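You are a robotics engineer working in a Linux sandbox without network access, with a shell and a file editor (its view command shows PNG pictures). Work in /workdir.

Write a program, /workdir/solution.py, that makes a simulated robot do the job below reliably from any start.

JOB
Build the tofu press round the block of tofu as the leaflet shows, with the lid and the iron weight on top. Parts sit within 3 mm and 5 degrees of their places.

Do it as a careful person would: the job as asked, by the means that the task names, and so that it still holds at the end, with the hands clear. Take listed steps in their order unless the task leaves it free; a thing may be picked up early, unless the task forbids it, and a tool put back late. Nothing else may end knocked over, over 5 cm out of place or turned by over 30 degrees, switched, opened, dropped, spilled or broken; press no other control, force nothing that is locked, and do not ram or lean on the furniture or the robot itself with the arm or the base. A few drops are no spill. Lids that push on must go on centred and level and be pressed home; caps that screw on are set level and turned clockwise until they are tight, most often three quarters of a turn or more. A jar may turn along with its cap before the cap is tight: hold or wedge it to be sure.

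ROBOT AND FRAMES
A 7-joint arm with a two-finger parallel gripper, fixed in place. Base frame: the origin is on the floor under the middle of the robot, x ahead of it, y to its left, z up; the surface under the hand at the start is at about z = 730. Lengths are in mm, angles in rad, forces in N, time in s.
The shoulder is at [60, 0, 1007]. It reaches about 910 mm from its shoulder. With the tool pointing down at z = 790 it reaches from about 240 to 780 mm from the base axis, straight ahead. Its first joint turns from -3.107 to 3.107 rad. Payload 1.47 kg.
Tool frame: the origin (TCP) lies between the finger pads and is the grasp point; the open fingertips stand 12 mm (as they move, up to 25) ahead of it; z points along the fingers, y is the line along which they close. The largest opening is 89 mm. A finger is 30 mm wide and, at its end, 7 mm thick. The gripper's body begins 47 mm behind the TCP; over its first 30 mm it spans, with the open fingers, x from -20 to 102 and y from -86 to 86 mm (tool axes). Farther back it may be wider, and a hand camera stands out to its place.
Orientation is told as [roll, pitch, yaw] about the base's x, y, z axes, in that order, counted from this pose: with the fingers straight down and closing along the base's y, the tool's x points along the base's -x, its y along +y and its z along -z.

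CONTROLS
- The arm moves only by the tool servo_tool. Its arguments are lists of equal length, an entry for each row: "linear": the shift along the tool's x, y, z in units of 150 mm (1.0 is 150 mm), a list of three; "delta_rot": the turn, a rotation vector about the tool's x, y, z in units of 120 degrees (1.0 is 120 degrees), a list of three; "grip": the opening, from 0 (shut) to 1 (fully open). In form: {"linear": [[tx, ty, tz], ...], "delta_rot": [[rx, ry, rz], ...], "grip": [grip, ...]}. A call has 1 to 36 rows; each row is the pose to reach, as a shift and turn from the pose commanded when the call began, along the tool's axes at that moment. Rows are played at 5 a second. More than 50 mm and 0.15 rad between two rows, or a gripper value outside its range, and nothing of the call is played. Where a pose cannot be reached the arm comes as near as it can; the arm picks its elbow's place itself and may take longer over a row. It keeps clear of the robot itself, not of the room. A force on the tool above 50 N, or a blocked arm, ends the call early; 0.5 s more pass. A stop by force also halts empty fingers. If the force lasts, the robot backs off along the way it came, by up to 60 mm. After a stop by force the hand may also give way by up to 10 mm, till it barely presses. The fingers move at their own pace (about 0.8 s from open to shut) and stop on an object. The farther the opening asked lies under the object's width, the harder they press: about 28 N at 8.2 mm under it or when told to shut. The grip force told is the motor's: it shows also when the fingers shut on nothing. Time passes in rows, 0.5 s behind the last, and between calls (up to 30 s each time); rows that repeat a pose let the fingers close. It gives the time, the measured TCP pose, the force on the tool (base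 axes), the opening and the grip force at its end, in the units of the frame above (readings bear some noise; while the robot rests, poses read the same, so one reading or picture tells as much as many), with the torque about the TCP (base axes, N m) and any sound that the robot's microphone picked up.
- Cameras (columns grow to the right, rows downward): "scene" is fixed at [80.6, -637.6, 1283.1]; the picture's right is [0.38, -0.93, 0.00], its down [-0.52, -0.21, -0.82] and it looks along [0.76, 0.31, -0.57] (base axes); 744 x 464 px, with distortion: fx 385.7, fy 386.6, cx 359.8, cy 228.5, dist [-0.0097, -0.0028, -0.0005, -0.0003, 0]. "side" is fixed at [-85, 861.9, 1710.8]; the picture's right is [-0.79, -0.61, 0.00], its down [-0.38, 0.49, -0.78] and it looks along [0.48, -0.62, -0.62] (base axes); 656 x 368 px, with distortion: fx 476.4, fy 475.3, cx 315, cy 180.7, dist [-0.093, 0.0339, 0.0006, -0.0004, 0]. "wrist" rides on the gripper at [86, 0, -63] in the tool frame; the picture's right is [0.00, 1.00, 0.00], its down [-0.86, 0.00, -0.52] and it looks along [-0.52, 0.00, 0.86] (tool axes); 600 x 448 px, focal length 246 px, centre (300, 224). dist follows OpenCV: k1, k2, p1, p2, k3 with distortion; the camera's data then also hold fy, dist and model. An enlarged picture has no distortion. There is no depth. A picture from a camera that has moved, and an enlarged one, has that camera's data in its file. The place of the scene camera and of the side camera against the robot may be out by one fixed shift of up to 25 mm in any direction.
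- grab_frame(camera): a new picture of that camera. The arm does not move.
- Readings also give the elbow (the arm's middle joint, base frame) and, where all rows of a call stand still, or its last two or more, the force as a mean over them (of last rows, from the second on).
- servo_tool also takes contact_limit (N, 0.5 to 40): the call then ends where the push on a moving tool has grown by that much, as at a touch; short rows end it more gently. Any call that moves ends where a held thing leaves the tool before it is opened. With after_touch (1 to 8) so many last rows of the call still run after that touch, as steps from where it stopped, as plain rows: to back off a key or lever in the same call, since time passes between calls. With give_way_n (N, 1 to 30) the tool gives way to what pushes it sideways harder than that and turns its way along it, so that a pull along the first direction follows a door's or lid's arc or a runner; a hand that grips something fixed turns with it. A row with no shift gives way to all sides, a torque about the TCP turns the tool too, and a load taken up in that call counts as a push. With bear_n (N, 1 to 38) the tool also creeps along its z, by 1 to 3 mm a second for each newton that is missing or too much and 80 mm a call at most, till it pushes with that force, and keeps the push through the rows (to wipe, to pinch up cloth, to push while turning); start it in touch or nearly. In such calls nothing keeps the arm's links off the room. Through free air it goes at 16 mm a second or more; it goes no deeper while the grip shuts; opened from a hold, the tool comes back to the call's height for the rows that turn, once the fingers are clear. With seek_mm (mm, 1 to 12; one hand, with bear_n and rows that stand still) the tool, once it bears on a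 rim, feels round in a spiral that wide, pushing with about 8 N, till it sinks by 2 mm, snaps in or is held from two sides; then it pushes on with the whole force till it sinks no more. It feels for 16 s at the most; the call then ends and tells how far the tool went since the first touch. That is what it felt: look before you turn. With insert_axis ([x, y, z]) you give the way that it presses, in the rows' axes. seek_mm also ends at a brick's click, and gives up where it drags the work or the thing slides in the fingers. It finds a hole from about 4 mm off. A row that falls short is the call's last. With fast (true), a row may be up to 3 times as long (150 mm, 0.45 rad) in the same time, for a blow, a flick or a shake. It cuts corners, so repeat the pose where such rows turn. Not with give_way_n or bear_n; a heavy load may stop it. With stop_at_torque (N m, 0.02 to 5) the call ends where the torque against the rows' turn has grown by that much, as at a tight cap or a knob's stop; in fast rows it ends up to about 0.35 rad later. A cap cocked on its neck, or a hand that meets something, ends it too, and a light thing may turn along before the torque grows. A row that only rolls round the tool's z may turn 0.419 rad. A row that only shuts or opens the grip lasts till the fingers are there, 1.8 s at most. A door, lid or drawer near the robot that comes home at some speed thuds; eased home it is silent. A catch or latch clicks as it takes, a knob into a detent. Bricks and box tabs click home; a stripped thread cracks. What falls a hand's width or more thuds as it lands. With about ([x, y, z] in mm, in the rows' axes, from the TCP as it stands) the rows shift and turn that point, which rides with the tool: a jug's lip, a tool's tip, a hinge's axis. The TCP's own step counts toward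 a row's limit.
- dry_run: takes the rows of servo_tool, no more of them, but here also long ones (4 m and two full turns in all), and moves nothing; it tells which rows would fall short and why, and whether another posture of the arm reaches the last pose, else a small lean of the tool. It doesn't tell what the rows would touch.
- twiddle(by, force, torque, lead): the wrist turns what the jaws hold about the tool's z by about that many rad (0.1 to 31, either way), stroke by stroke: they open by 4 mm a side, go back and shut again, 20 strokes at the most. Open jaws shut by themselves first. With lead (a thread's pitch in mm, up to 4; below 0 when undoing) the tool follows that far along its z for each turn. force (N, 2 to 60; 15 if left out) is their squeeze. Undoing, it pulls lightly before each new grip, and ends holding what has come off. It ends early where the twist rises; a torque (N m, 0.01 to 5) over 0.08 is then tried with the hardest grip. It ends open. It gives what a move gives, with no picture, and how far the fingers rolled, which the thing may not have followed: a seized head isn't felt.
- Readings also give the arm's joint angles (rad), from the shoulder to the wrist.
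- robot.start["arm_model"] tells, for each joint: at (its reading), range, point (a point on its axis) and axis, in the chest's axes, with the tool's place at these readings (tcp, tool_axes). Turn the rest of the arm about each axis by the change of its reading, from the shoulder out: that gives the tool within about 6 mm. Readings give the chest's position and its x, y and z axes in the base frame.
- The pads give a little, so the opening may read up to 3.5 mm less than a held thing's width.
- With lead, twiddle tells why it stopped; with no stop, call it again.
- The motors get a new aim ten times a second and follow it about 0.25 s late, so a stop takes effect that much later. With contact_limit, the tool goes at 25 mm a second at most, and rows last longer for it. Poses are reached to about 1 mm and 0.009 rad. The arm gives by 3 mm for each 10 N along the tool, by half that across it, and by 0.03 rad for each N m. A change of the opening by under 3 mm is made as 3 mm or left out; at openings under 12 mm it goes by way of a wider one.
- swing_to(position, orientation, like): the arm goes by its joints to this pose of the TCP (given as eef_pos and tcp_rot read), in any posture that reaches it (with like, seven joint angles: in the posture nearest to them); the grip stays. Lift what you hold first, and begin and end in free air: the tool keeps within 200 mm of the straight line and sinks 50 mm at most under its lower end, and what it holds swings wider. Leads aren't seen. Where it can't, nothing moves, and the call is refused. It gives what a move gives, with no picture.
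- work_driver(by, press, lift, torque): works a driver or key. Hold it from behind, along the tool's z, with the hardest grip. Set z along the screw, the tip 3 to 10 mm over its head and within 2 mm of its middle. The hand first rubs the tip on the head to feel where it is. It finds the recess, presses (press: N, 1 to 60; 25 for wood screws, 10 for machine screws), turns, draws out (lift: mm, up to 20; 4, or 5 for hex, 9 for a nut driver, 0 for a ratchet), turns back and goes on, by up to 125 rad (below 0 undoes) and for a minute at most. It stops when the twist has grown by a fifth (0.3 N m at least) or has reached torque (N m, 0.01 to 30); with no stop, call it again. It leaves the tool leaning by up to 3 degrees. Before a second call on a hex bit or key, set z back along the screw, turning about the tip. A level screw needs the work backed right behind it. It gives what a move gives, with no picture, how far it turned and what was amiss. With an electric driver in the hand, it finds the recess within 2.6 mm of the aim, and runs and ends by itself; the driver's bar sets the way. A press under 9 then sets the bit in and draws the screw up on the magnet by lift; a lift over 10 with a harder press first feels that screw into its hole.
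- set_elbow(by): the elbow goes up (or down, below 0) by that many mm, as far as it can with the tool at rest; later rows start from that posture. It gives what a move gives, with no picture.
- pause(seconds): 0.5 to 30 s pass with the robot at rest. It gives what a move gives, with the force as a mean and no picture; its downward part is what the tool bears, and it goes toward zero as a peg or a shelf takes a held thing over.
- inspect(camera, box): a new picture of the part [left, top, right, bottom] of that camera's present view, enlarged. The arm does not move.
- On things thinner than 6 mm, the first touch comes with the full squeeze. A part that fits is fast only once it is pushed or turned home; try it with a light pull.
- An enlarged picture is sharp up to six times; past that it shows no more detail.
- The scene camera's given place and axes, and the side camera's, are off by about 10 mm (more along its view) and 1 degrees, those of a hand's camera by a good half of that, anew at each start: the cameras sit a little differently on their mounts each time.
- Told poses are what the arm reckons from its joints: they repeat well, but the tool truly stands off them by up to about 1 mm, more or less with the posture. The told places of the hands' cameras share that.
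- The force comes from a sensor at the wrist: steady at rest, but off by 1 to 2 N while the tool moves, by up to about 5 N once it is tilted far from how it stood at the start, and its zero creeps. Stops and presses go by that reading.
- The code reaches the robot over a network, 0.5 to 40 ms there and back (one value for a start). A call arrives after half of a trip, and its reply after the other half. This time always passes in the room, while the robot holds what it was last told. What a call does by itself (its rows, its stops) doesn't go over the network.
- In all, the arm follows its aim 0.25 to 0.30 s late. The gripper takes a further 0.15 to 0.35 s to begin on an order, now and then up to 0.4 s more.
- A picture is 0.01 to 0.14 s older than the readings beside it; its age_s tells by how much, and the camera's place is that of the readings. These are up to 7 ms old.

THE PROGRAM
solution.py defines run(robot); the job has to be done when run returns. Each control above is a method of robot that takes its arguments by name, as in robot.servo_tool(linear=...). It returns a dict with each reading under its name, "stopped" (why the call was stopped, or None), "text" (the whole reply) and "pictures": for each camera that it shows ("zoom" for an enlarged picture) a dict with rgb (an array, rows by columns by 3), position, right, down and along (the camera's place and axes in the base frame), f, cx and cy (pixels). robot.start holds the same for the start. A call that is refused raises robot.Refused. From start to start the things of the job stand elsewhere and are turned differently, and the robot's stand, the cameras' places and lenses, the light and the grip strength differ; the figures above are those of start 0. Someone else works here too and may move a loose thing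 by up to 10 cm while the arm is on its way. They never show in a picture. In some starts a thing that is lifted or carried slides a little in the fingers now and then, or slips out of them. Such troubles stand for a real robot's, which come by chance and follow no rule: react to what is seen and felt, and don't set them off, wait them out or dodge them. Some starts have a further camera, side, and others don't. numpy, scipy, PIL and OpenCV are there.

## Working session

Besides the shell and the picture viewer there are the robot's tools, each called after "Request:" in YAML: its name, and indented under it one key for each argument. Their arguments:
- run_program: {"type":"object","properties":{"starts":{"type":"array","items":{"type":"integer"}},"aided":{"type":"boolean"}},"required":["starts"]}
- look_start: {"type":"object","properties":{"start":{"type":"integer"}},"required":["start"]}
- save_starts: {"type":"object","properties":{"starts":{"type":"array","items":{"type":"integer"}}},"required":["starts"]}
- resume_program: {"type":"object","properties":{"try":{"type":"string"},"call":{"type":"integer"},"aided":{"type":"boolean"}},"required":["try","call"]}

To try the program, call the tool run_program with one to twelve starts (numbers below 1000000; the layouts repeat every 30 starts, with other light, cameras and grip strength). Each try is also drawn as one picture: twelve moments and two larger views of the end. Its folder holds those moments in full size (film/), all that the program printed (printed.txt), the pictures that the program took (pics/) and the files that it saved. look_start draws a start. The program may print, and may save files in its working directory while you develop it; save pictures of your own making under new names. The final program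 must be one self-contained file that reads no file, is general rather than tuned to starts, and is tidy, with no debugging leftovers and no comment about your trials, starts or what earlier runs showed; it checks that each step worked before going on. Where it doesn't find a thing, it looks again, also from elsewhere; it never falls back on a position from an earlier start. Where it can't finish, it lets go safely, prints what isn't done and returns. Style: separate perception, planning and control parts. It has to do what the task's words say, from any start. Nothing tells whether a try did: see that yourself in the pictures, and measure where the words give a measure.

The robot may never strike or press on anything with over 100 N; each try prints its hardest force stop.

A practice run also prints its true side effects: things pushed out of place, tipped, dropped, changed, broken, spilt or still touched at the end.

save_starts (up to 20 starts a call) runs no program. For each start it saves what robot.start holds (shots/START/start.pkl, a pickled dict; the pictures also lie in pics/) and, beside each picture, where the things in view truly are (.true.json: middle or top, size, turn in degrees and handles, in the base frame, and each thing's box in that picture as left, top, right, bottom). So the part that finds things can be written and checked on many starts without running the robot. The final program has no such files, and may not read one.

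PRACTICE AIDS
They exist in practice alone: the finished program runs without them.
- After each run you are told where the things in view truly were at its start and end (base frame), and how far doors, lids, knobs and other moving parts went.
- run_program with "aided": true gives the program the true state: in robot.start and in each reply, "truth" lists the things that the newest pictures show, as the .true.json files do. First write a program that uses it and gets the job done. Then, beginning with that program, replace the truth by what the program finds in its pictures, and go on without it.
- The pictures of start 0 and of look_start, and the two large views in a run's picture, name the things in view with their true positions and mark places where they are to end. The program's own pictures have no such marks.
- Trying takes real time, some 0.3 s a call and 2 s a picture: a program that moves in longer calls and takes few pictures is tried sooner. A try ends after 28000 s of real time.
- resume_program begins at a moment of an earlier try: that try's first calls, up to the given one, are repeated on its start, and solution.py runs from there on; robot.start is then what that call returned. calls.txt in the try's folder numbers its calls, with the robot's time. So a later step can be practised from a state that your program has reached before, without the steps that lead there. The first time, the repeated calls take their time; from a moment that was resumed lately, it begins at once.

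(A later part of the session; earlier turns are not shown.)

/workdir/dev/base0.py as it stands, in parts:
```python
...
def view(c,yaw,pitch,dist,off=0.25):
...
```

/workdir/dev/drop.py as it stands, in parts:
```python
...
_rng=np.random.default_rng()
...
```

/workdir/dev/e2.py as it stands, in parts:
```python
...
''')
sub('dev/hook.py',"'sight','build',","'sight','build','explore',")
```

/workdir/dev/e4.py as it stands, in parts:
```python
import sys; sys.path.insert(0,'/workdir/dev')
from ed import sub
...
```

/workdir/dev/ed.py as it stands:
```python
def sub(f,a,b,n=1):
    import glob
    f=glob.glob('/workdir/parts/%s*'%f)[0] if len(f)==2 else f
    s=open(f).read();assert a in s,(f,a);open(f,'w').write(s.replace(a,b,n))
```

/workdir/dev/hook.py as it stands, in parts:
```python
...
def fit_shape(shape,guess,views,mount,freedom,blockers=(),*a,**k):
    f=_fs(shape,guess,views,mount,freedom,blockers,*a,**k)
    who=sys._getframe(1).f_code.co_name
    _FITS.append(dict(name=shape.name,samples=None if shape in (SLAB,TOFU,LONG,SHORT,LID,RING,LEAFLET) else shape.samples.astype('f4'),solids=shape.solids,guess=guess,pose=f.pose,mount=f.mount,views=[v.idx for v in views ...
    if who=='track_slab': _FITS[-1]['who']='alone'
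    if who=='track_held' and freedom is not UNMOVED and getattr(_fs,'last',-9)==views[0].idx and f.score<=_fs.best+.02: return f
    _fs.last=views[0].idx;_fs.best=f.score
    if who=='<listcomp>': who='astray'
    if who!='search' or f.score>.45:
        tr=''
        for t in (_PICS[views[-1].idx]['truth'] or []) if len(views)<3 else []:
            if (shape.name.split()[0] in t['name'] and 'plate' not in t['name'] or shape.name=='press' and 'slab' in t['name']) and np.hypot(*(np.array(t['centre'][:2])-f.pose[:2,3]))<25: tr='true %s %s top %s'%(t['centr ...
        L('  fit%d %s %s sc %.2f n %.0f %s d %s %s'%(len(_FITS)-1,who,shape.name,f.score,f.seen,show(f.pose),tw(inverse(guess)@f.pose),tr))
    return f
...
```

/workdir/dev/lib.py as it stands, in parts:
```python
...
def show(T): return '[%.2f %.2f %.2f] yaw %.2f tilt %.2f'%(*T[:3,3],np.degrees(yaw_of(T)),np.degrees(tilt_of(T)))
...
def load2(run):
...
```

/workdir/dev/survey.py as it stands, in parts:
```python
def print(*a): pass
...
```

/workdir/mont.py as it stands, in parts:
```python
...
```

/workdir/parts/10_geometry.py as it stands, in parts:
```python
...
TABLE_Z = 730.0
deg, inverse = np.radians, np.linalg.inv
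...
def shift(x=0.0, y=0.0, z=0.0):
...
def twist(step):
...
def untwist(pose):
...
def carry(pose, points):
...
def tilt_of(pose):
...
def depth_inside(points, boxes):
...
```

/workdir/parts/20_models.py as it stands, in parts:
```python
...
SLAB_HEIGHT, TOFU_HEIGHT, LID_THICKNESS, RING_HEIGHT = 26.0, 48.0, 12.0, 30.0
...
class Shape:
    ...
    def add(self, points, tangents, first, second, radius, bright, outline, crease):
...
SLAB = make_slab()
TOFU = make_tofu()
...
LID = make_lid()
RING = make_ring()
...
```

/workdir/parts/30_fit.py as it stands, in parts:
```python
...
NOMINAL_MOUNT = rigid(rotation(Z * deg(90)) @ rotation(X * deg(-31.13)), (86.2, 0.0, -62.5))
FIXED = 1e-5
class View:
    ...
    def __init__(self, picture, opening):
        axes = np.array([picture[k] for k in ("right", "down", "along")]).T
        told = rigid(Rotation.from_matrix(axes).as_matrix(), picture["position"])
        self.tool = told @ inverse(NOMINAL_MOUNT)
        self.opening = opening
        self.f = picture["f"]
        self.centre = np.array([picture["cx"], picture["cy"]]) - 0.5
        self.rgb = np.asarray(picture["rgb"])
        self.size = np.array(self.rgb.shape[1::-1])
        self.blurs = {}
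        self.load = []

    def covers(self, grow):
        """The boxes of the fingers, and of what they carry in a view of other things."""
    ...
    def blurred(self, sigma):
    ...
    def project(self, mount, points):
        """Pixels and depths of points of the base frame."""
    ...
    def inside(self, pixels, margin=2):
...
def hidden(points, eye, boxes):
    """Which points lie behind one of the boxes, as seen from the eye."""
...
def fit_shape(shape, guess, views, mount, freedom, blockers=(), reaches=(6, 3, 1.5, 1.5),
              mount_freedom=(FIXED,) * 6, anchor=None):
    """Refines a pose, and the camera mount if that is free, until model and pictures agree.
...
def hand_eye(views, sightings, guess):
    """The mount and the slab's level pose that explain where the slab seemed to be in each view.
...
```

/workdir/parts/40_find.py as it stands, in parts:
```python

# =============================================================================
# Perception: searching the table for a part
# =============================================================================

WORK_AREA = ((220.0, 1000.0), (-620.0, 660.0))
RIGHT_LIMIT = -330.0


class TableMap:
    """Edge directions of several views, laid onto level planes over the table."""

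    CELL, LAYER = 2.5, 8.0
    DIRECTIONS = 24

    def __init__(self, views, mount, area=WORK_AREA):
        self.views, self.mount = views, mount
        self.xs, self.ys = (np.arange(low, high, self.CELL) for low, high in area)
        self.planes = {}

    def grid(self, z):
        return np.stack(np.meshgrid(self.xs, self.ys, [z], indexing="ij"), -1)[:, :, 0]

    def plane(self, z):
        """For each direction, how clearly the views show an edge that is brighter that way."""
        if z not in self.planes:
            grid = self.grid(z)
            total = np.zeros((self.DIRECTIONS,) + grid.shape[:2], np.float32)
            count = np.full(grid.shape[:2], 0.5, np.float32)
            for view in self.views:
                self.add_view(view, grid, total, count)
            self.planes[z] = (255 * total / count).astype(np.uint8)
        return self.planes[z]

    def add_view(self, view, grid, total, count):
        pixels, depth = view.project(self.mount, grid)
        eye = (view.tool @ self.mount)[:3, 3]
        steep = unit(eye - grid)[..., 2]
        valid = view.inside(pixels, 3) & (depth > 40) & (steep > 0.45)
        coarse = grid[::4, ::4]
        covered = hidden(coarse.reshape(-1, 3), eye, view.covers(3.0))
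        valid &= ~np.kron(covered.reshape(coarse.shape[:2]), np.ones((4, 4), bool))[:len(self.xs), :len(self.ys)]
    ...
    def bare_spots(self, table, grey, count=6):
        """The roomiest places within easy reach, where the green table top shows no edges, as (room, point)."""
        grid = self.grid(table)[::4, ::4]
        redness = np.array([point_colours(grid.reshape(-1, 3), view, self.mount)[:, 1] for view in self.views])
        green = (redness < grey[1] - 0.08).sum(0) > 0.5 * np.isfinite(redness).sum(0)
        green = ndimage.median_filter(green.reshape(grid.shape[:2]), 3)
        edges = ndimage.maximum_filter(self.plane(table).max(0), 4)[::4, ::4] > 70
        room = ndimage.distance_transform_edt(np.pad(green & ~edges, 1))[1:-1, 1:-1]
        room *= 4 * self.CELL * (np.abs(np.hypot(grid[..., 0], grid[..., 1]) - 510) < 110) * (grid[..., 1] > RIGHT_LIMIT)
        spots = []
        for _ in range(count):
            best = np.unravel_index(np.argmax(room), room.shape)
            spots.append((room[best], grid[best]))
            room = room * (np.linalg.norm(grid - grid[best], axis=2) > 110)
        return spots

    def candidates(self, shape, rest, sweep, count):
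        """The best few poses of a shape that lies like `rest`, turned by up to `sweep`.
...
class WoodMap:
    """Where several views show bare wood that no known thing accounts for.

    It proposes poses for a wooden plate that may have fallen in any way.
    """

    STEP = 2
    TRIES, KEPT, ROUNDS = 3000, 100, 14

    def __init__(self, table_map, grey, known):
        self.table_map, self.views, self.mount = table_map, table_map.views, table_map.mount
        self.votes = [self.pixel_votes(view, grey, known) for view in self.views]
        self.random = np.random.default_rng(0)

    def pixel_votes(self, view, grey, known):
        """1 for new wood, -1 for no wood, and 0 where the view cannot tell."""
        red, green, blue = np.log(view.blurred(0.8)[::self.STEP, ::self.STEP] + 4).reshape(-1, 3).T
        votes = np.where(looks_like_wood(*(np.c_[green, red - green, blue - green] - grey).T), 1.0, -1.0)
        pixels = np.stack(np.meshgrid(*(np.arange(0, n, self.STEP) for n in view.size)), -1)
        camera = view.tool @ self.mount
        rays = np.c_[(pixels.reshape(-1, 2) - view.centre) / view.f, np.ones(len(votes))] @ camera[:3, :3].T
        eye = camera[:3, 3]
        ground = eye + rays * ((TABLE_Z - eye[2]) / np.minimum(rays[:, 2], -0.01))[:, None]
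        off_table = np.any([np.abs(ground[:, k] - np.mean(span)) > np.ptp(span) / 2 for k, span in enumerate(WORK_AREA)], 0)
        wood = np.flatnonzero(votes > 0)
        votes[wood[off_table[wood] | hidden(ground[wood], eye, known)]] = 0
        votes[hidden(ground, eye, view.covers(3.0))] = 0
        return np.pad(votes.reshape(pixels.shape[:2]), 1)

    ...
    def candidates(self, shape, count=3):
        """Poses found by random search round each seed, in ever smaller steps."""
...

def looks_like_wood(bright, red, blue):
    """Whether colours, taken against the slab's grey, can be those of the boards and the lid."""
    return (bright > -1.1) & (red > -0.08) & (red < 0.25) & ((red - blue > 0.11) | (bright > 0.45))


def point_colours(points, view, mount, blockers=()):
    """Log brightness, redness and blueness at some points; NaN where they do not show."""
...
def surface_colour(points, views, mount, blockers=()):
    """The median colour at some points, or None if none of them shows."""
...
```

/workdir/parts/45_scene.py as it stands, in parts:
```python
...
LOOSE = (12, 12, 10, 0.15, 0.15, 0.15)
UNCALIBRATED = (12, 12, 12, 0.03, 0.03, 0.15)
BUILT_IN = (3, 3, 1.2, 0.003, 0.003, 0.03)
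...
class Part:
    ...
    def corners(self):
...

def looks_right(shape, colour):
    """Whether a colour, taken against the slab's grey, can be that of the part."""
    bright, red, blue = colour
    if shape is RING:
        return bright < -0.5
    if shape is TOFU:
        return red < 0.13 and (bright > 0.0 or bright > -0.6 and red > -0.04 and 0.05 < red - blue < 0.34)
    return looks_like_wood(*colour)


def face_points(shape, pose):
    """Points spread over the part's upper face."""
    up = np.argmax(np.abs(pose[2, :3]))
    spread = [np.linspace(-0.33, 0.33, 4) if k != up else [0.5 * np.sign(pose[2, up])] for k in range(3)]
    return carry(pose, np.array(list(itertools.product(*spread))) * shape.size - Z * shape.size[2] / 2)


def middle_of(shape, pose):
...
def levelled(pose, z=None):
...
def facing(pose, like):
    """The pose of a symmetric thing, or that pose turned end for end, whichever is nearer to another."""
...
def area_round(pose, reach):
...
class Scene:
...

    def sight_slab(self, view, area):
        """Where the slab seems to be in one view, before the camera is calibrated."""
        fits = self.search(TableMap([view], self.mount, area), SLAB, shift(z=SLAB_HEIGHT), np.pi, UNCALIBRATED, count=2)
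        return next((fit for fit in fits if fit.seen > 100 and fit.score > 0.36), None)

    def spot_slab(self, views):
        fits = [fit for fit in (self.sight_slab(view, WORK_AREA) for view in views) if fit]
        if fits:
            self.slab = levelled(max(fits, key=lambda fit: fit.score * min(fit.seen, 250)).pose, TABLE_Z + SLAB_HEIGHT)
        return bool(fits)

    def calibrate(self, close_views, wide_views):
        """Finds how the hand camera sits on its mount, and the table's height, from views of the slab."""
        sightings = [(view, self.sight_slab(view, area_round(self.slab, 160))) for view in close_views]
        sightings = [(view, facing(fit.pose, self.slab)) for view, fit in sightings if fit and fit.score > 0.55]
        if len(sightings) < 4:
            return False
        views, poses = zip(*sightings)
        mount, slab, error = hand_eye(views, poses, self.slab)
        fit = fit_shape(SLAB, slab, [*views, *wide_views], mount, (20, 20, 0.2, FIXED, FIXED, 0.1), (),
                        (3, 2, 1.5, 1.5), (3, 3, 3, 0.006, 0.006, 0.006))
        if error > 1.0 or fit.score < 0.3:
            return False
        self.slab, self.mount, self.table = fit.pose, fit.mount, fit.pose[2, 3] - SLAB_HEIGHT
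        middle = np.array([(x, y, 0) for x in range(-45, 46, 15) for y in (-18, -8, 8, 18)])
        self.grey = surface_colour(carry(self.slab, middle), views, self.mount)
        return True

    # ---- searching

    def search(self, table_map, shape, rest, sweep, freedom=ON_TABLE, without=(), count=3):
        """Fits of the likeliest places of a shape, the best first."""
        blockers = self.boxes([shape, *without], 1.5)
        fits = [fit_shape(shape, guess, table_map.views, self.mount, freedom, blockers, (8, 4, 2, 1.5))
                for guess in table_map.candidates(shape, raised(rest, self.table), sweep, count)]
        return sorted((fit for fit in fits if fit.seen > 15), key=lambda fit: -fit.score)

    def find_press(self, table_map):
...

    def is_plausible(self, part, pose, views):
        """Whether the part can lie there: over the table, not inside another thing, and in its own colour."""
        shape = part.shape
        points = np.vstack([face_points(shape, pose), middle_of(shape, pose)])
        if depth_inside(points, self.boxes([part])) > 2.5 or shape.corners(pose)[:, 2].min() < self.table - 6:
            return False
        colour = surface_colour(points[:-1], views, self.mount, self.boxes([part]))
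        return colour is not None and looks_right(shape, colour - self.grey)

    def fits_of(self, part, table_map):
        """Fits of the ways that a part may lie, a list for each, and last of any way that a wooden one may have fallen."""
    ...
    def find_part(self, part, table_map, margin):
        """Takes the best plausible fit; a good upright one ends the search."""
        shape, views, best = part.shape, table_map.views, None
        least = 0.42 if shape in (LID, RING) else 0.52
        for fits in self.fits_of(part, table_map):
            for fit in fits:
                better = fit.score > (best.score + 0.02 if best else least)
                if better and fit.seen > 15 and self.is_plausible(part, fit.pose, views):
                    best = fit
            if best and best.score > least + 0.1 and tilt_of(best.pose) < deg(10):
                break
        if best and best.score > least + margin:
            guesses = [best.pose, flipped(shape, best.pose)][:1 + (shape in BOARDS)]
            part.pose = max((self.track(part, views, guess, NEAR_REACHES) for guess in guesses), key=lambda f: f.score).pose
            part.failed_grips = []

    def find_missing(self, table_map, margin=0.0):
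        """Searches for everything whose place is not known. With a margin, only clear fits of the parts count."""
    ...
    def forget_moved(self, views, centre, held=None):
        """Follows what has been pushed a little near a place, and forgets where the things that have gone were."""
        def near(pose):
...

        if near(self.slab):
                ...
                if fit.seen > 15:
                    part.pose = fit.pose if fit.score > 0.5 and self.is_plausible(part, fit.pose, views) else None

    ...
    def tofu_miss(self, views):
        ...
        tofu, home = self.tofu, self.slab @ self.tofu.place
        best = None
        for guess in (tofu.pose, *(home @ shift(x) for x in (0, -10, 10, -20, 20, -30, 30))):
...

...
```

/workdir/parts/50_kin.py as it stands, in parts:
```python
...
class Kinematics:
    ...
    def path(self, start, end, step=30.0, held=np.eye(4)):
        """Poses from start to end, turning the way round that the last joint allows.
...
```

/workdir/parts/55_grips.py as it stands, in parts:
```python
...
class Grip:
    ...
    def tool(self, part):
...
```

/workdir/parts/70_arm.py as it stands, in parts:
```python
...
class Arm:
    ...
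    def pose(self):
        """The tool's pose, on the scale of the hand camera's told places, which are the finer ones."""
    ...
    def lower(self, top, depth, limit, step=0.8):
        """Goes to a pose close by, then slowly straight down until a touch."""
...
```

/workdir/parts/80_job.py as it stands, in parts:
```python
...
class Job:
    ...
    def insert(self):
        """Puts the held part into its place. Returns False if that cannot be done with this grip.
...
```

View /workdir/pics/a.png

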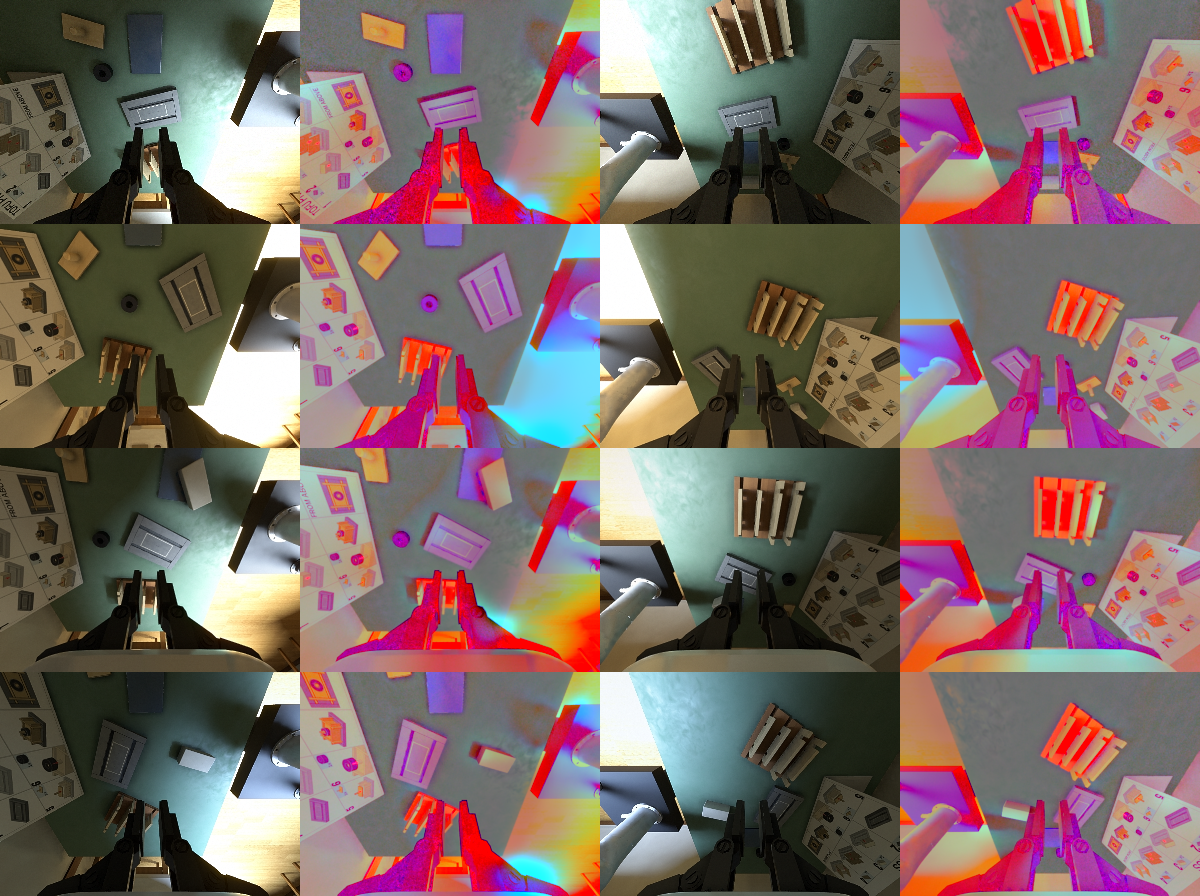

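```bash
cd /workdir && cat > dev/e5.py <<'E'
import sys; sys.path.insert(0,'/workdir/dev')
from ed import sub
s=open('parts/40_find.py').read()
i=s.index('def looks_like_wood');open('parts/40_find.py','w').write(s[:i].rstrip()+'\n')
open('parts/35_colour.py','w').write('''# =============================================================================
# Perception: colours
# =============================================================================

COARSE = 2


def log_colours(view):
    """A coarse picture of log brightness, redness and blueness."""
    red, green, blue = np.moveaxis(np.log(view.blurred(0.8)[::COARSE, ::COARSE] + 4), 2, 0)
    return np.dstack([green, red - green, blue - green])


def table_mask(view, grey):
    """Where the green table top shows, judged against the slab's grey in a way that holds in warm and in cold light."""
    green = (log_colours(view) - grey) @ (0, 1, 0.5) < -0.14
    return cv2.erode(green.astype(np.float32), np.ones((3, 3)))


def tints(view, grey):
    """The log colours, each taken against the table top near it, so that the light there drops out."""
    if view.tints is None:
        colours, bare = log_colours(view), table_mask(view, grey)
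        small = cv2.resize(np.dstack([colours * bare[..., None], bare]), None, fx=0.25, fy=0.25, interpolation=cv2.INTER_AREA)
        near = cv2.resize(sum(cv2.GaussianBlur(small, (0, 0), s) / s ** 2 for s in (2, 6, 20)), bare.shape[::-1])
        view.tints = colours - near[..., :3] / (near[..., 3:] + 1e-12)
    return view.tints


def looks_like_wood(bright, red, blue):
    return (bright > -0.95) & (red > 0.17) & (red < 0.48) & ((red - blue > 0.17) | (bright > 0.7))


def looks_right(shape, tint):
    """Whether a tint can be that of the part."""
    bright, red, blue = tint
    if shape is RING:
        return bright < -0.45
    if shape is TOFU:
        return 0.1 < red < 0.31 and -0.06 < red - blue < 0.35 and bright + 2 * (red - blue) > 0.38
    return looks_like_wood(*tint)


def values_at(points, view, mount, image, blockers=()):
    """What a coarse picture holds at some points, a row for each; NaN where they do not show."""
    pixels, depth = view.project(mount, points)
    boxes = view.covers(3.0) + list(blockers)
    free = view.inside(pixels) & (depth > 20) & ~hidden(points, (view.tool @ mount)[:3, 3], boxes)
    column, row = np.round(pixels * free[:, None] / COARSE).astype(int).T
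    return np.where(free[:, None], image[row, column].reshape(len(points), -1), np.nan)


def median_at(points, views, mount, images, blockers=()):
    """The median of what some coarse pictures hold at these points, or None if none of them shows."""
    seen = np.vstack([values_at(points, view, mount, image, blockers) for view, image in zip(views, images)])
    seen = seen[~np.isnan(seen[:, 0])]
    return np.median(seen, axis=0) if len(seen) else None
''')
sub('30','''        self.load = []
''','''        self.tints = None
        self.load = []
''')
sub('40','''        redness = np.array([point_colours(grid.reshape(-1, 3), view, self.mount)[:, 1] for view in self.views])
        green = (redness < grey[1] - 0.08).sum(0) > 0.5 * np.isfinite(redness).sum(0)
''','''        votes = np.hstack([values_at(grid.reshape(-1, 3), view, self.mount, table_mask(view, grey)) for view in self.views])
        green = np.nansum(votes, axis=1) > 0.5 * np.isfinite(votes).sum(1)
''')
sub('40','''    STEP = 2
    TRIES''','''    TRIES''')
sub('40','''        red, green, blue = np.log(view.blurred(0.8)[::self.STEP, ::self.STEP] + 4).reshape(-1, 3).T
        votes = np.where(looks_like_wood(*(np.c_[green, red - green, blue - green] - grey).T), 1.0, -1.0)
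''','''        votes = np.where(looks_like_wood(*tints(view, grey).reshape(-1, 3).T), 1.0, -1.0)
''')
sub('40','self.STEP','COARSE',9)
s=open('parts/45_scene.py').read()
i,j=s.index('def looks_right'),s.index('def face_points');open('parts/45_scene.py','w').write(s[:i]+s[j:])
sub('45','self.grey = surface_colour(carry(self.slab, middle), views, self.mount)','self.grey = median_at(carry(self.slab, middle), views, self.mount, map(log_colours, views))')
sub('45','''    def is_plausible(self, part, pose, views):
        """Whether the part can lie there: over the table, not inside another thing, and in its own colour."""
        shape = part.shape
        points = np.vstack([face_points(shape, pose), middle_of(shape, pose)])
        if depth_inside(points, self.boxes([part])) > 2.5 or shape.corners(pose)[:, 2].min() < self.table - 6:
            return False
        colour = surface_colour(points[:-1], views, self.mount, self.boxes([part]))
        return colour is not None and looks_right(shape, colour - self.grey)
''','''    def merit(self, part, fit, views):
        """The score of a fit; less if the colour is wrong, and none under the table or inside another thing."""
        shape, others = part.shape, self.boxes([part])
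        points = np.vstack([face_points(shape, fit.pose), middle_of(shape, fit.pose)])
        tint = median_at(points[:-1], views, self.mount, [tints(view, self.grey) for view in views], others)
        sunk = depth_inside(points, others) > 2.5 or shape.corners(fit.pose)[:, 2].min() < self.table - 6
        if sunk or tint is None or fit.seen < 15:
            return 0.0
        return fit.score - 0.28 * (not looks_right(shape, tint))
''')
sub('45','''        shape, views, best = part.shape, table_map.views, None
        least = 0.42 if shape in (LID, RING) else 0.52
        for fits in self.fits_of(part, table_map):
            for fit in fits:
                better = fit.score > (best.score + 0.02 if best else least)
                if better and fit.seen > 15 and self.is_plausible(part, fit.pose, views):
                    best = fit
            if best and best.score > least + 0.1 and tilt_of(best.pose) < deg(10):
                break
        if best and best.score > least + margin:
''','''        shape, views = part.shape, table_map.views
        least = 0.42 if shape in (LID, RING) else 0.52
        best, best_merit = None, 0.0
        for fits in self.fits_of(part, table_map):
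            for fit in fits:
                merit = self.merit(part, fit, views)
                if merit > best_merit + 0.02:
                    best, best_merit = fit, merit
            if best_merit > least + 0.1 and tilt_of(best.pose) < deg(10):
                break
        if best_merit > least + margin:
''')
sub('45','Takes the best plausible fit;','Takes the fit of most merit;')
sub('45','part.pose = fit.pose if fit.score > 0.5 and self.is_plausible(part, fit.pose, views) else None','part.pose = fit.pose if self.merit(part, fit, views) > 0.5 else None')
sub('45','''        sightings = [(view, facing(fit.pose, self.slab)) for view, fit in sightings if fit and fit.score > 0.55]
        if len(sightings) < 4:
            return False
        views, poses = zip(*sightings)
        mount, slab, error = hand_eye(views, poses, self.slab)
        fit = fit_shape(SLAB, slab, [*views, *wide_views], mount, (20, 20, 0.2, FIXED, FIXED, 0.1), (),
                        (3, 2, 1.5, 1.5), (3, 3, 3, 0.006, 0.006, 0.006))
        if error > 1.0 or fit.score < 0.3:
            return False
''','''        sightings = [(view, facing(fit.pose, self.slab)) for view, fit in sightings if fit and fit.score > 0.5]
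        subsets = (subset for count in (5, 4, 3) for subset in itertools.combinations(sightings, count))
        solutions = (hand_eye(*zip(*subset), self.slab) for subset in subsets)
        mount, slab, _ = next((solution for solution in solutions if solution[2] < 0.6), (None,) * 3)
        if mount is None:
            return False
        views = close_views
        fit = fit_shape(SLAB, slab, [*views, *wide_views], mount, (20, 20, 0.2, FIXED, FIXED, 0.1), (),
                        (3, 2, 1.5, 1.5), (3, 3, 3, 0.006, 0.006, 0.006))
        if fit.score < 0.3:
            return False
''')
E
python3 dev/e5.py; cd dev; cat > t44.py <<'E'
from lib import *
# offline calibration statistics
seen=set()
for d in sorted(glob.glob('/workdir/runs/0[3-4]*/log.pkl'))[::-1]:
    run=d.split('/')[-2];st=run.split('start')[1]
    if st in seen or not open(f'/workdir/runs/{run}/log.txt').read().startswith('> calib'): continue
    P,F=load2(run);c=[i for i,f in enumerate(F) if f['who']=='calibrate']
    if not c: continue
    seen.add(st);i=c[0];S={}
    for f in F[:i]:
        if P[f['views'][0]]['zoom'] and f['score']>S.get(f['views'][0],{'score':0})['score']: S[f['views'][0]]=f
    g=levelled(F[i]['pose'],756);sg=[(f['V'][0],facing(f['pose'],g)) for f in S.values()]
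    e=[hand_eye(*zip(*s),g)[2] for n in (5,4) for s in itertools.combinations(sg,n)]
    print('%3s'%st,np.round([f['score'] for f in S.values()],2),np.round(e,2),'final %.2f'%F[i]['score'],'mount',np.round(untwist(inverse(NOMINAL_MOUNT)@F[i]['mount'])*[1,1,1,57,57,57],1),'z %.1f'%F[i]['pose'][2,3])
E
PYTHONPATH=$PYTHONPATH:/workdir python3 t44.py
```

```text
 76 [0.91 0.9  0.86 0.89 0.91] [0.23 0.1  0.16 0.24 0.25 0.24] final 0.73 mount [-0.9  2.9  4.   0.1  0.   0. ] z 755.4
 71 [0.82 0.88 0.9  0.89 0.87] [0.22 0.2  0.21 0.18 0.2  0.22] final 0.67 mount [ 2.4 -0.6 -1.9 -0.2 -0.7  0. ] z 755.1
 66 [0.9  0.9  0.86 0.9  0.92] [0.16 0.1  0.07 0.17 0.18 0.17] final 0.76 mount [-2.4 -1.2  1.4  0.1 -0.6  0.1] z 756.0
 65 [0.9  0.94 0.95 0.91 0.93] [0.14 0.14 0.11 0.14 0.14 0.09] final 0.74 mount [1.3 1.1 1.  0.5 0.3 0.2] z 756.3
 63 [0.9  0.87 0.85 0.91 0.89] [0.13 0.11 0.13 0.11 0.1  0.12] final 0.75 mount [ 6.1  2.   2.8  0.2  0.2 -0.4] z 755.8
 62 [0.6  0.85 0.79 0.9  0.81] [1.8  1.93 1.6  1.88 1.96 0.12] final 0.68 mount [-3.2 -5.5 14.   0.7  0.4 -0.1] z 755.0
 61 [0.82 0.83 0.86 0.82 0.83] [0.09 0.1  0.07 0.08 0.09 0.09] final 0.65 mount [-1.6 -0.3  0.5  0.   0.3  0.1] z 755.6
 60 [0.88 0.91 0.89 0.86 0.88] [0.17 0.16 0.16 0.14 0.19 0.11] final 0.74 mount [-2.5  1.1 -7.8  0.4 -0.  -0.1] z 756.2
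 70 [0.89 0.92 0.92 0.92 0.9 ] [0.16 0.15 0.08 0.17 0.16 0.12] final 0.75 mount [-6.4  5.4 -5.9  0.1  0.1 -0.2] z 755.6
 68 [0.89 0.9  0.85 0.88 0.92] [0.1  0.09 0.1  0.1  0.11 0.09] final 0.70 mount [-0.6  7.8 -6.1  0.1 -0.  -0.2] z 755.2
 49 [0.88 0.9  0.86 0.86 0.89] [0.12 0.1  0.09 0.13 0.13 0.12] final 0.71 mount [  6.1   3.  -12.1   0.2  -0.5  -0.4] z 755.4
 46 [0.91 0.91 0.86 0.9  0.91] [0.16 0.12 0.15 0.18 0.13 0.15] final 0.73 mount [ 0.4 -0.4  5.1 -0.1 -0.1  0.1] z 754.9
 44 [0.91 0.93 0.91 0.88 0.94] [0.12 0.12 0.12 0.09 0.11 0.1 ] final 0.75 mount [ 0.6  1.1 -0.7  0.2 -0.2 -0.3] z 755.6
 32 [0.85 0.83 0.78 0.88 0.79] [0.12 0.11 0.13 0.11 0.13 0.1 ] final 0.66 mount [ 0.6  7.6 -4.2  0.2  0.2  0.2] z 755.3
 48 [0.92 0.95 0.92 0.92 0.96] [0.2  0.14 0.17 0.2  0.18 0.2 ] final 0.75 mount [ 1.9 -1.7 -9.2 -0.5 -0.2  0.3] z 755.3
 41 [0.82 0.86 0.87 0.87 0.84] [0.15 0.13 0.14 0.16 0.15 0.15] final 0.65 mount [-2.7 -3.   5.8 -0.1  0.4 -0.1] z 755.6
 40 [0.79 0.83 0.88 0.82 0.82] [0.21 0.16 0.17 0.22 0.22 0.19] final 0.62 mount [ 6.2 -2.9 -6.4  0.3 -0.2  0. ] z 755.1
  4 [0.93 0.95 0.93 0.93 0.94] [0.12 0.12 0.12 0.13 0.11 0.1 ] final 0.80 mount [ 0.7  1.7 -8.7  0.5  0.5  0.3] z 755.4
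 38 [0.92 0.93 0.92 0.92 0.95] [0.13 0.12 0.13 0.13 0.13 0.13] final 0.72 mount [-10.8  -1.3   6.1   0.2  -0.1   0.5] z 755.3
 36 [0.91 0.93 0.9  0.91 0.94] [0.14 0.16 0.16 0.15 0.15 0.16] final 0.78 mount [ 0.9 -6.  -1.  -0.   0.5 -0.2] z 754.2
 35 [0.82 0.89 0.89 0.9  0.84] [0.13 0.07 0.09 0.14 0.14 0.13] final 0.69 mount [-0.4 -0.3 -4.  -0.1  0.1 -0.2] z 755.9
 30 [0.92 0.94 0.94 0.87 0.91] [0.15 0.13 0.1  0.16 0.17 0.14] final 0.75 mount [ 1.1 -1.4  5.5 -0.3 -0.2  0. ] z 755.6
  9 [0.91 0.94 0.94 0.93 0.93] [0.14 0.16 0.12 0.15 0.14 0.1 ] final 0.78 mount [ 0.4  3.5 -5.7  0.3 -0.9  0.2] z 755.1
 19 [0.91 0.95 0.94 0.89 0.95] [0.11 0.11 0.09 0.12 0.1  0.11] final 0.76 mount [-3.1 -2.4  2.5 -0.4  0.1 -0.1] z 755.9
  0 [0.91 0.93 0.92 0.86 0.91] [0.1  0.1  0.08 0.09 0.1  0.09] final 0.76 mount [-1.2  1.4 -2.3 -0.  -0.1  0. ] z 755.5
  7 [0.88 0.9  0.91 0.91 0.9 ] [0.13 0.12 0.13 0.1  0.13 0.1 ] final 0.73 mount [-5.   4.8  0.6  0.1  0.1  0.3] z 756.1
 17 [0.91 0.92 0.89 0.91 0.92] [0.17 0.12 0.19 0.16 0.18 0.14] final 0.77 mount [ 2.8 -1.1  4.7  0.2  0.  -0.1] z 754.5
 16 [0.91 0.91 0.86 0.89 0.9 ] [0.14 0.1  0.11 0.16 0.15 0.14] final 0.72 mount [-0.4  3.7 10.1  0.3 -0.   0.1] z 755.9
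 15 [0.92 0.94 0.94 0.89 0.94] [0.15 0.15 0.14 0.14 0.14 0.1 ] final 0.75 mount [ 1.7 -3.4  4.4  0.1  0.5  0.1] z 755.3
 14 [0.9  0.94 0.91 0.88 0.94] [0.32 0.19 0.21 0.35 0.34 0.34] final 0.70 mount [-5.5 -5.3 -6.   0.5  0.2 -0.1] z 754.5
  3 [0.91 0.94 0.93 0.92 0.95] [0.09 0.09 0.06 0.1  0.1  0.09] final 0.76 mount [ 1.9 -4.1 -4.4 -0.3  0.4 -0. ] z 755.5
  2 [0.86 0.85 0.79 0.89 0.8 ] [0.11 0.09 0.11 0.12 0.12 0.11] final 0.67 mount [-1.2  1.3 15.2  0.8  0.3 -0.3] z 755.8
 13 [0.9  0.94 0.95 0.93 0.93] [0.11 0.07 0.08 0.11 0.11 0.09] final 0.76 mount [-3.7  1.  -1.4  0.   0.   0.5] z 755.8
 12 [0.9  0.84 0.84 0.91 0.88] [0.13 0.08 0.12 0.13 0.14 0.11] final 0.74 mount [ 1.1 -2.8  1.3  0.4  0.2  0.3] z 755.7
  1 [0.84 0.86 0.88 0.85 0.84] [0.13 0.12 0.09 0.13 0.13 0.08] final 0.67 mount [-0.  -0.2 -1.7  0.9 -0.6  0.3] z 756.0
  8 [0.92 0.52 0.89 0.9  0.92] [1.24 1.27 1.34 1.34 0.16 1.28] final 0.73 mount [-0.9 -2.  11.6  0.7 -0.3  0. ] z 755.4
  6 [0.89 0.9  0.87 0.9  0.92] [0.13 0.14 0.1  0.12 0.15 0.13] final 0.73 mount [ 9.1 -1.4  3.6  0.2  0.   0.2] z 755.3
 10 [0.85 0.88 0.93 0.87 0.88] [0.17 0.16 0.14 0.14 0.18 0.17] final 0.65 mount [ 1.3  2.8 -4.1  0.5 -0.4  0. ] z 755.0
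  5 [0.84 0.9  0.91 0.91 0.87] [0.08 0.08 0.08 0.07 0.09 0.07] final 0.72 mount [ 2.3  4.2 -0.   0.1  0.5  0.1] z 755.6
 18 [0.85 0.81 0.75 0.86 0.83] [0.12 0.11 0.11 0.13 0.13 0.13] final 0.64 mount [ 4.8 -4.4  1.8 -0.6 -0.8 -0.5] z 755.5
 11 [0.82 0.87 0.9  0.89 0.85] [0.16 0.14 0.17 0.15 0.13 0.12] final 0.67 mount [ 5.2 -2.3 -3.9 -0.1 -0.1 -0.3] z 755.5
```

```bash
cd /workdir && cat > dev/e6.py <<'E'
import sys; sys.path.insert(0,'/workdir/dev')
from ed import sub
s=open('parts/45_scene.py').read()
i,j=s.index('    def sight_slab'),s.index('    # ---- searching')
open('parts/45_scene.py','w').write(s[:i]+'''    def sight_slab(self, view, area):
        """Where the slab seems to be in one view. Before the camera is calibrated, it may seem higher or lower."""
        blockers, best = self.boxes([SLAB]), None
        for guess in TableMap([view], self.mount, area).candidates(SLAB, shift(z=self.table + SLAB_HEIGHT), np.pi, 2):
            for share in (0, 0.05, -0.05):
                start = shift(*share * (view.tool @ self.mount - guess)[:3, 3]) @ guess
                fit = fit_shape(SLAB, start, [view], self.mount, UNCALIBRATED, blockers, (8, 4, 2, 1.5))
                if fit.seen > 100 and fit.score > (best.score if best else 0.36):
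                    best = fit
        return best

    def spot_slab(self, views):
        fits = [fit for fit in (self.sight_slab(view, WORK_AREA) for view in views) if fit]
        if fits:
            self.slab = levelled(max(fits, key=lambda fit: fit.score * min(fit.seen, 250)).pose, TABLE_Z + SLAB_HEIGHT)
        return bool(fits)

    def calibrate(self, close_views, wide_views):
        """Finds how the hand camera sits on its mount, and the table's height, from the views of the slab that agree."""
        sightings = [(view, self.sight_slab(view, area_round(self.slab, 160))) for view in close_views]
        sightings = [(view, facing(fit.pose, self.slab)) for view, fit in sightings if fit and fit.score > 0.5]
        for subset in itertools.chain(*(itertools.combinations(sightings, count) for count in (5, 4, 3))):
            mount, slab, error = hand_eye(*zip(*subset), self.slab)
            if error < 0.6:
                break
        else:
            return False
        fit = fit_shape(SLAB, slab, close_views + wide_views, mount, (20, 20, 0.2, FIXED, FIXED, 0.1), (),
                        (3, 2, 1.5, 1.5), (3, 3, 3, 0.006, 0.006, 0.006))
        if fit.score < 0.35:
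            return False
        self.slab, self.mount, self.table = fit.pose, fit.mount, fit.pose[2, 3] - SLAB_HEIGHT
        middle = carry(self.slab, [(x, y, 0) for x in range(-45, 46, 15) for y in (-18, -8, 8, 18)])
        self.grey = median_at(middle, close_views, self.mount, map(log_colours, close_views))
        return True

'''+s[j:])
sub('45','blockers, best = self.boxes([SLAB]), None','best = None')
sub('45','UNCALIBRATED, blockers, (8, 4, 2, 1.5))','UNCALIBRATED, (), (8, 4, 2, 1.5))')
sub('dev/hook.py',"    if who!='search' or f.score>.45:","    if who not in('search','sight_slab') or f.score>.45:")
E
python3 dev/e6.py; cd dev; cat > t45.py <<'E'
from lib import *
# offline explore on logged start-up pictures; optional extra mount error
def explore(run,extra=None):
    P,F=load2(run);W=[p['view'] for p in P[:6]];C=[p['view'] for p in P[6:11]]
    if extra is not None:
        for v in W+C: v.tool=v.tool@NOMINAL_MOUNT@twist(extra)@inverse(NOMINAL_MOUNT)
    T={}
    for p in P[:6]:
        G={}
        for t in p['truth'] or []: G.setdefault(t['name'],[]).append(t)
        for k,v in G.items():
            if len(v)>=len(T.get(k,[])): T[k]=v
    sc=Scene();t0=time.time()
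    if not sc.spot_slab(W): return 'no spot'
    if not sc.calibrate(C,W): return 'no calib'
    out='mount %s z %.1f t%.0f'%(np.round(untwist(inverse(NOMINAL_MOUNT)@sc.mount)[:3]),sc.slab[2,3],time.time()-t0)
    if extra is not None: return out
    tm=TableMap(W,sc.mount);sp=tm.bare_spots(sc.table,sc.grey);sc.find_missing(tm)
    for p,n in zip(sc.parts,['firm tofu block']+['long mould board']*2+['short mould board']*2+['pressing lid','iron ring weight']):
        out+=' '+('--' if p.pose is None else '?' if n not in T else '%.0f'%min(np.hypot(*(middle_of(p.shape,p.pose)[:2]-t['centre'][:2])) for t in T[n]))
    return out+(' leaflet' if sc.leaflet is not None else ' NOLEAF')+' spots %s t%.0f'%([int(r) for r,_ in sp[:3]],time.time()-t0)
if __name__=='__main__':
  seen=set();rng=np.random.default_rng(1);k=0
  for d in sorted(glob.glob('/workdir/runs/0[3-9]*/log.pkl'))[::-1]:
    run=d.split('/')[-2];st=run.split('start')[1]
    if st in seen or not open(f'/workdir/runs/{run}/log.txt').read().startswith('> calib'): continue
    seen.add(st);k+=1
    if sys.argv[1]=='x':
        if k>14: break
        e=np.r_[rng.normal(0,5,2),rng.choice([-14,14]),rng.normal(0,.008,3)];print(st,explore(run,e),flush=True)
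    else: print(st,explore(run),flush=True)
E
export PYTHONPATH=$PYTHONPATH:/workdir OMP_NUM_THREADS=1; (timeout 560 python3 t45.py x > /tmp/x.txt 2>&1 &) ; timeout 570 python3 t45.py n > /tmp/n.txt 2>&1; cat /tmp/x.txt /tmp/n.txt
```

```text
76 no calib
71 mount [ 5. -3. 12.] z 755.1 t8
66 mount [-5.  2. 15.] z 756.0 t9
65 mount [  3.   5. -13.] z 756.3 t9
63 mount [ -0.  -3. -11.] z 755.8 t9
62 mount [-4. -6.  0.] z 755.0 t9
61 mount [-12.  -4.  15.] z 755.6 t9
60 mount [-3.  7.  6.] z 756.2 t9
70 mount [ -6.   5. -20.] z 755.6 t9
68 mount [ -2.  12. -20.] z 755.2 t9
49 mount [ 11.  -1. -26.] z 755.4 t9
46 mount [-1.  5. -9.] z 754.9 t8
44 mount [ -0.  -3. -15.] z 755.6 t9
32 mount [  5.   4. -18.] z 755.3 t9
76 mount [-1.  3.  4.] z 755.4 t9 1 3 2 2 2 2 1 leaflet spots [104, 98, 72] t17
71 mount [ 2. -1. -2.] z 755.1 t9 1 1 1 1 1 2 2 leaflet spots [152, 143, 130] t17
66 mount [-2. -1.  1.] z 756.0 t9 1 0 0 1 0 1 0 leaflet spots [171, 161, 121] t18
65 mount [1. 1. 1.] z 756.3 t9 2 2 2 2 1 2 1 leaflet spots [161, 140, 131] t18
63 mount [6. 2. 3.] z 755.8 t9 2 2 2 2 1 3 2 leaflet spots [160, 140, 136] t18
62 mount [-3. -5. 14.] z 755.0 t9 1 1 1 2 2 1 1 leaflet spots [140, 130, 108] t18
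61 mount [-2. -0.  1.] z 755.6 t9 1 1 2 1 1 1 0 leaflet spots [120, 107, 104] t16
60 mount [-2.  1. -8.] z 756.2 t9 1 1 1 2 1 2 2 leaflet spots [148, 141, 106] t18
70 mount [-6.  5. -6.] z 755.6 t9 2 1 1 1 1 2 1 leaflet spots [145, 100, 98] t18
68 mount [-1.  8. -6.] z 755.2 t8 1 1 2 1 1 0 1 leaflet spots [133, 110, 107] t17
49 mount [  6.   3. -12.] z 755.4 t8 2 1 1 2 1 2 2 leaflet spots [102, 94, 72] t16
46 mount [ 0. -0.  5.] z 754.9 t9 1 2 2 1 1 2 1 leaflet spots [130, 123, 102] t16
44 mount [ 1.  1. -1.] z 755.6 t8 1 1 1 1 0 1 1 leaflet spots [160, 160, 134] t16
32 mount [ 1.  8. -4.] z 755.3 t9 2 2 1 1 1 3 2 leaflet spots [90, 80, 76] t18
48 mount [ 2. -2. -9.] z 755.3 t9 1 2 2 1 2 2 2 leaflet spots [133, 110, 86] t17
41 mount [-3. -3.  6.] z 755.6 t8 2 2 2 2 1 2 1 leaflet spots [158, 143, 130] t17
40 mount [ 6. -3. -6.] z 755.1 t9 1 1 1 1 1 2 1 leaflet spots [102, 100, 100] t23
4 mount [ 1.  2. -9.] z 755.4 t8 1 1 1 1 1 1 1 leaflet spots [150, 120, 113] t17
38 mount [-11.  -1.   6.] z 755.3 t9 1 2 1 2 2 2 2 leaflet spots [133, 130, 104] t17
36 mount [ 1. -6. -1.] z 754.2 t8 2 2 2 2 2 2 3 leaflet spots [170, 160, 120] t15
35 mount [-0. -0. -4.] z 755.9 t8 2 1 0 1 0 0 1 leaflet spots [167, 140, 136] t16
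30 mount [ 1. -1.  5.] z 755.6 t8 1 0 1 1 1 1 1 leaflet spots [148, 140, 140] t15
9 mount [ 0.  3. -6.] z 755.1 t8 2 2 2 2 1 2 2 leaflet spots [86, 86, 80] t16
19 mount [-3. -2.  3.] z 755.9 t9 1 1 1 0 1 1 1 leaflet spots [138, 128, 123] t16
0 mount [-1.  1. -2.] z 755.5 t7 1 1 0 1 1 1 1 leaflet spots [150, 145, 106] t15
7 mount [-5.  5.  1.] z 756.1 t7 1 1 1 1 1 1 1 leaflet spots [145, 114, 107] t17
17 mount [ 3. -1.  5.] z 754.5 t9 1 2 2 2 2 2 3 leaflet spots [177, 143, 130] t17
16 mount [-0.  4. 10.] z 755.9 t8 0 1 1 0 0 1 1 leaflet spots [121, 104, 84] t16
15 mount [ 2. -3.  4.] z 755.3 t8 2 1 0 1 1 1 1 leaflet spots [148, 126, 122] t14
14 mount [-6. -5. -6.] z 754.5 t7 1 1 1 1 1 1 1 leaflet spots [161, 156, 150] t15
3 mount [ 2. -4. -4.] z 755.5 t8 2 2 1 1 1 2 1 leaflet spots [155, 134, 130] t17
2 mount [-1.  1. 15.] z 755.8 t9 1 1 1 0 0 1 1 leaflet spots [116, 94, 92] t18
```

```bash
cd /workdir/dev && cat > t46.py <<'E'
from lib import *
rng=np.random.default_rng(1);e=np.r_[rng.normal(0,5,2),rng.choice([-14,14]),rng.normal(0,.008,3)];print(e)
P,F=load2('048_start76');W=[p['view'] for p in P[:6]];C=[p['view'] for p in P[6:11]]
for v in W+C: v.tool=v.tool@NOMINAL_MOUNT@twist(e)@inverse(NOMINAL_MOUNT)
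sc=Scene()
for v in W: f=sc.sight_slab(v,WORK_AREA);print(f and (show(f.pose),f.score,f.seen))
sc.spot_slab(W);print(show(sc.slab))
for v in C: f=sc.sight_slab(v,area_round(sc.slab,160));print(f and (show(f.pose),f.score))
E
PYTHONPATH=$PYTHONPATH:/workdir python3 t46.py
```

```text
[  1.728   4.108 -14.     -0.01    0.007   0.004]
('[525.60 129.55 775.12] yaw 14.66 tilt 0.65', np.float64(0.5035729871351764), np.float64(303.99))
None
None
('[537.23 137.04 771.96] yaw 14.70 tilt 0.47', np.float64(0.6899234820495593), np.float64(296.1))
('[538.18 137.19 772.63] yaw 14.31 tilt 1.15', np.float64(0.5463136238545626), np.float64(285.59000000000003))
('[525.90 130.51 772.09] yaw 14.78 tilt 0.39', np.float64(0.7105765153030935), np.float64(278.79999999999995))
[525.90 130.51 756.00] yaw 14.78 tilt 0.00
('[527.27 121.99 769.09] yaw 14.93 tilt 0.85', np.float64(0.905484168361213))
('[531.73 133.50 754.54] yaw 12.93 tilt 7.40', np.float64(0.449640718651786))
('[536.55 129.71 768.10] yaw 13.90 tilt 3.87', np.float64(0.5711448720558251))
('[540.76 131.26 750.25] yaw 15.78 tilt 5.92', np.float64(0.5726977224268517))
('[542.36 140.33 744.96] yaw 14.21 tilt 4.61', np.float64(0.4649811083868377))
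```

```bash
cd /workdir && cat > dev/e7.py <<'E'
import sys; sys.path.insert(0,'/workdir/dev')
from ed import sub
sub('45','''                fit = fit_shape(SLAB, start, [view], self.mount, UNCALIBRATED, (), (8, 4, 2, 1.5))
''','''                start = fit_shape(SLAB, start, [view], self.mount, ANY_HEIGHT, (), (12, 8, 4)).pose
                fit = fit_shape(SLAB, start, [view], self.mount, UNCALIBRATED, (), (4, 2, 1.5))
''')
sub('45','UNCALIBRATED = (','ANY_HEIGHT = (12, 12, 12, FIXED, FIXED, 0.15)\nUNCALIBRATED = (')
sub('dev/t45.py',"if k>14: break","if k>30: break")
sub('dev/t45.py',"rng.choice([-14,14])","rng.choice([-16,-16,16])")
E
python3 dev/e7.py; cd dev;  export PYTHONPATH=$PYTHONPATH:/workdir OMP_NUM_THREADS=1; python3 t46.py | tail -5; timeout 560 python3 t45.py x | awk '{printf "%s; ",$0}'
```

```text
('[527.27 121.99 769.09] yaw 14.93 tilt 0.85', np.float64(0.9052818936681338))
('[530.21 128.98 772.87] yaw 14.59 tilt 0.84', np.float64(0.9036968301291333))
('[536.61 129.09 772.53] yaw 14.70 tilt 0.90', np.float64(0.861005111355968))
('[536.19 145.37 768.54] yaw 14.79 tilt 0.69', np.float64(0.8945916295435935))
('[536.96 129.83 772.82] yaw 14.42 tilt 0.63', np.float64(0.9100179926503567))
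76 mount [-3. -1. 20.] z 755.4 t9; 71 mount [ 5. -3. 14.] z 755.1 t9; 66 mount [-5.  2. 17.] z 756.0 t9; 65 mount [  3.   5. -15.] z 756.3 t9; 63 mount [ -0.  -3. -13.] z 755.8 t9; 62 mount [-4. -6. -2.] z 755.0 t9; 61 mount [-12.  -4.  17.] z 755.6 t9; 60 mount [-3.  7.  8.] z 756.2 t9; 70 mount [ -6.   5. -22.] z 755.6 t9; 68 mount [ -2.  12. -22.] z 755.1 t9; 49 mount [ 11.  -1. -28.] z 755.4 t9; 46 mount [ -1.   5. -11.] z 754.9 t9; 44 mount [ -0.  -3. -17.] z 755.6 t9; 32 mount [  5.   4. -20.] z 755.3 t9; 48 mount [ 9. -1.  7.] z 755.3 t8; 41 mount [ 3. -7. 22.] z 755.6 t9; 40 mount [  4.  -5. -22.] z 755.0 t9; 4 mount [-5. 13.  7.] z 755.4 t9; 38 mount [-12.   2. -10.] z 755.3 t10; 36 mount [ -1.  -1. -17.] z 754.2 t9; 35 mount [  3.  -1. -20.] z 755.9 t9; 30 mount [  5.  -4. -11.] z 755.6 t9; 9 mount [ 8. 16. 10.] z 755.1 t9; 19 mount [-6.  2. 19.] z 755.9 t9; 0 mount [  1.   0. -18.] z 755.5 t9; 7 mount [ -5.  11. -15.] z 756.1 t9; 17 mount [  3.  -4. -11.] z 754.5 t10; 16 mount [ 6. -1. 26.] z 755.9 t10; 15 mount [  4. -12.  20.] z 755.3 t10; 14 mount [-10.  -4. -22.] z 754.4 t10; 
```

```bash
cd /workdir/dev && cat t30.py | head -40; cat > pick3.py <<'E'
def PICK():
    ks=[('tofu',0),('long board',1),('long board',2),('short board',3),('short board',4),('lid',5),('ring weight',6)]
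    return {ks[_rng.integers(7)]:_rng.uniform(0.0,0.95)} if _rng.random()<.7 else {}
E
```

```text
exec(open('/workdir/dev/lib.py').read())
# t30.py RUN PART : wood map on the views of the first search for PART after the start
ims=[]
for a in sys.argv[1:]:
    run,name=a.split(':');P,F=load2(run)
    grey=np.array(pickle.load(open(f'/workdir/runs/{run}/snaps.pkl','rb'))[0][1]['grey'])
    f=[f for f in F if f['who']=='search' and f['name'].startswith(name) and len(f['views'])==3][0]
    V=f['V'];sh=f['shape'];c=np.mean([carry(v.tool@f['mount'],Z*340) for v in V],0)
    t0=time.time()
    tm=TableMap(V,f['mount'],area_round(shift(*c),250))
    known=[b for b in f["blockers"] if not(abs(b[1][1]-71.5)<.1 or abs(b[1][1]-101.5)<.1)]
    wm=WoodMap(tm,grey,known);t1=time.time()
    C=list(wm.candidates(sh));t2=time.time()
    R=[fit_shape(sh,g,V,f['mount'],LOOSE,f['blockers'],WIDE_REACHES) for g in C]
    print(run,'t %.1f %.1f %.1f'%(t1-t0,t2-t1,time.time()-t2),[(t['centre'],t['yaw'],t['tilt']) for t in P[f['views'][1]]['truth'] if name in t['name']])
    for g,r in zip(C,R): print('   ',middle_of(sh,g).round(),'-> %.2f n %.0f'%(r.score,r.seen),middle_of(sh,r.pose).round(),'tilt %.0f'%np.degrees(tilt_of(r.pose)),'moved %.0f %.0f'%(gap(g,r.pose)[0],np.degrees(gap(g,r.pose)[1])))
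    b=max(R,key=lambda r:r.score)
    v=V[1];im=draw(v,f['mount'],[(sh,b.pose)],f['blockers']);ims.append(im)
    ims.append(cv2.cvtColor(cv2.resize((wm.votes[1][1:-1,1:-1]*127+128).astype(np.uint8),tuple(v.size.tolist()),interpolation=0),cv2.COLOR_GRAY2BGR))
    del P,F
mont([cv2.resize(i,None,fx=.66,fy=.66,interpolation=cv2.INTER_AREA) for i in ims],'pics/sf.png',4)
```

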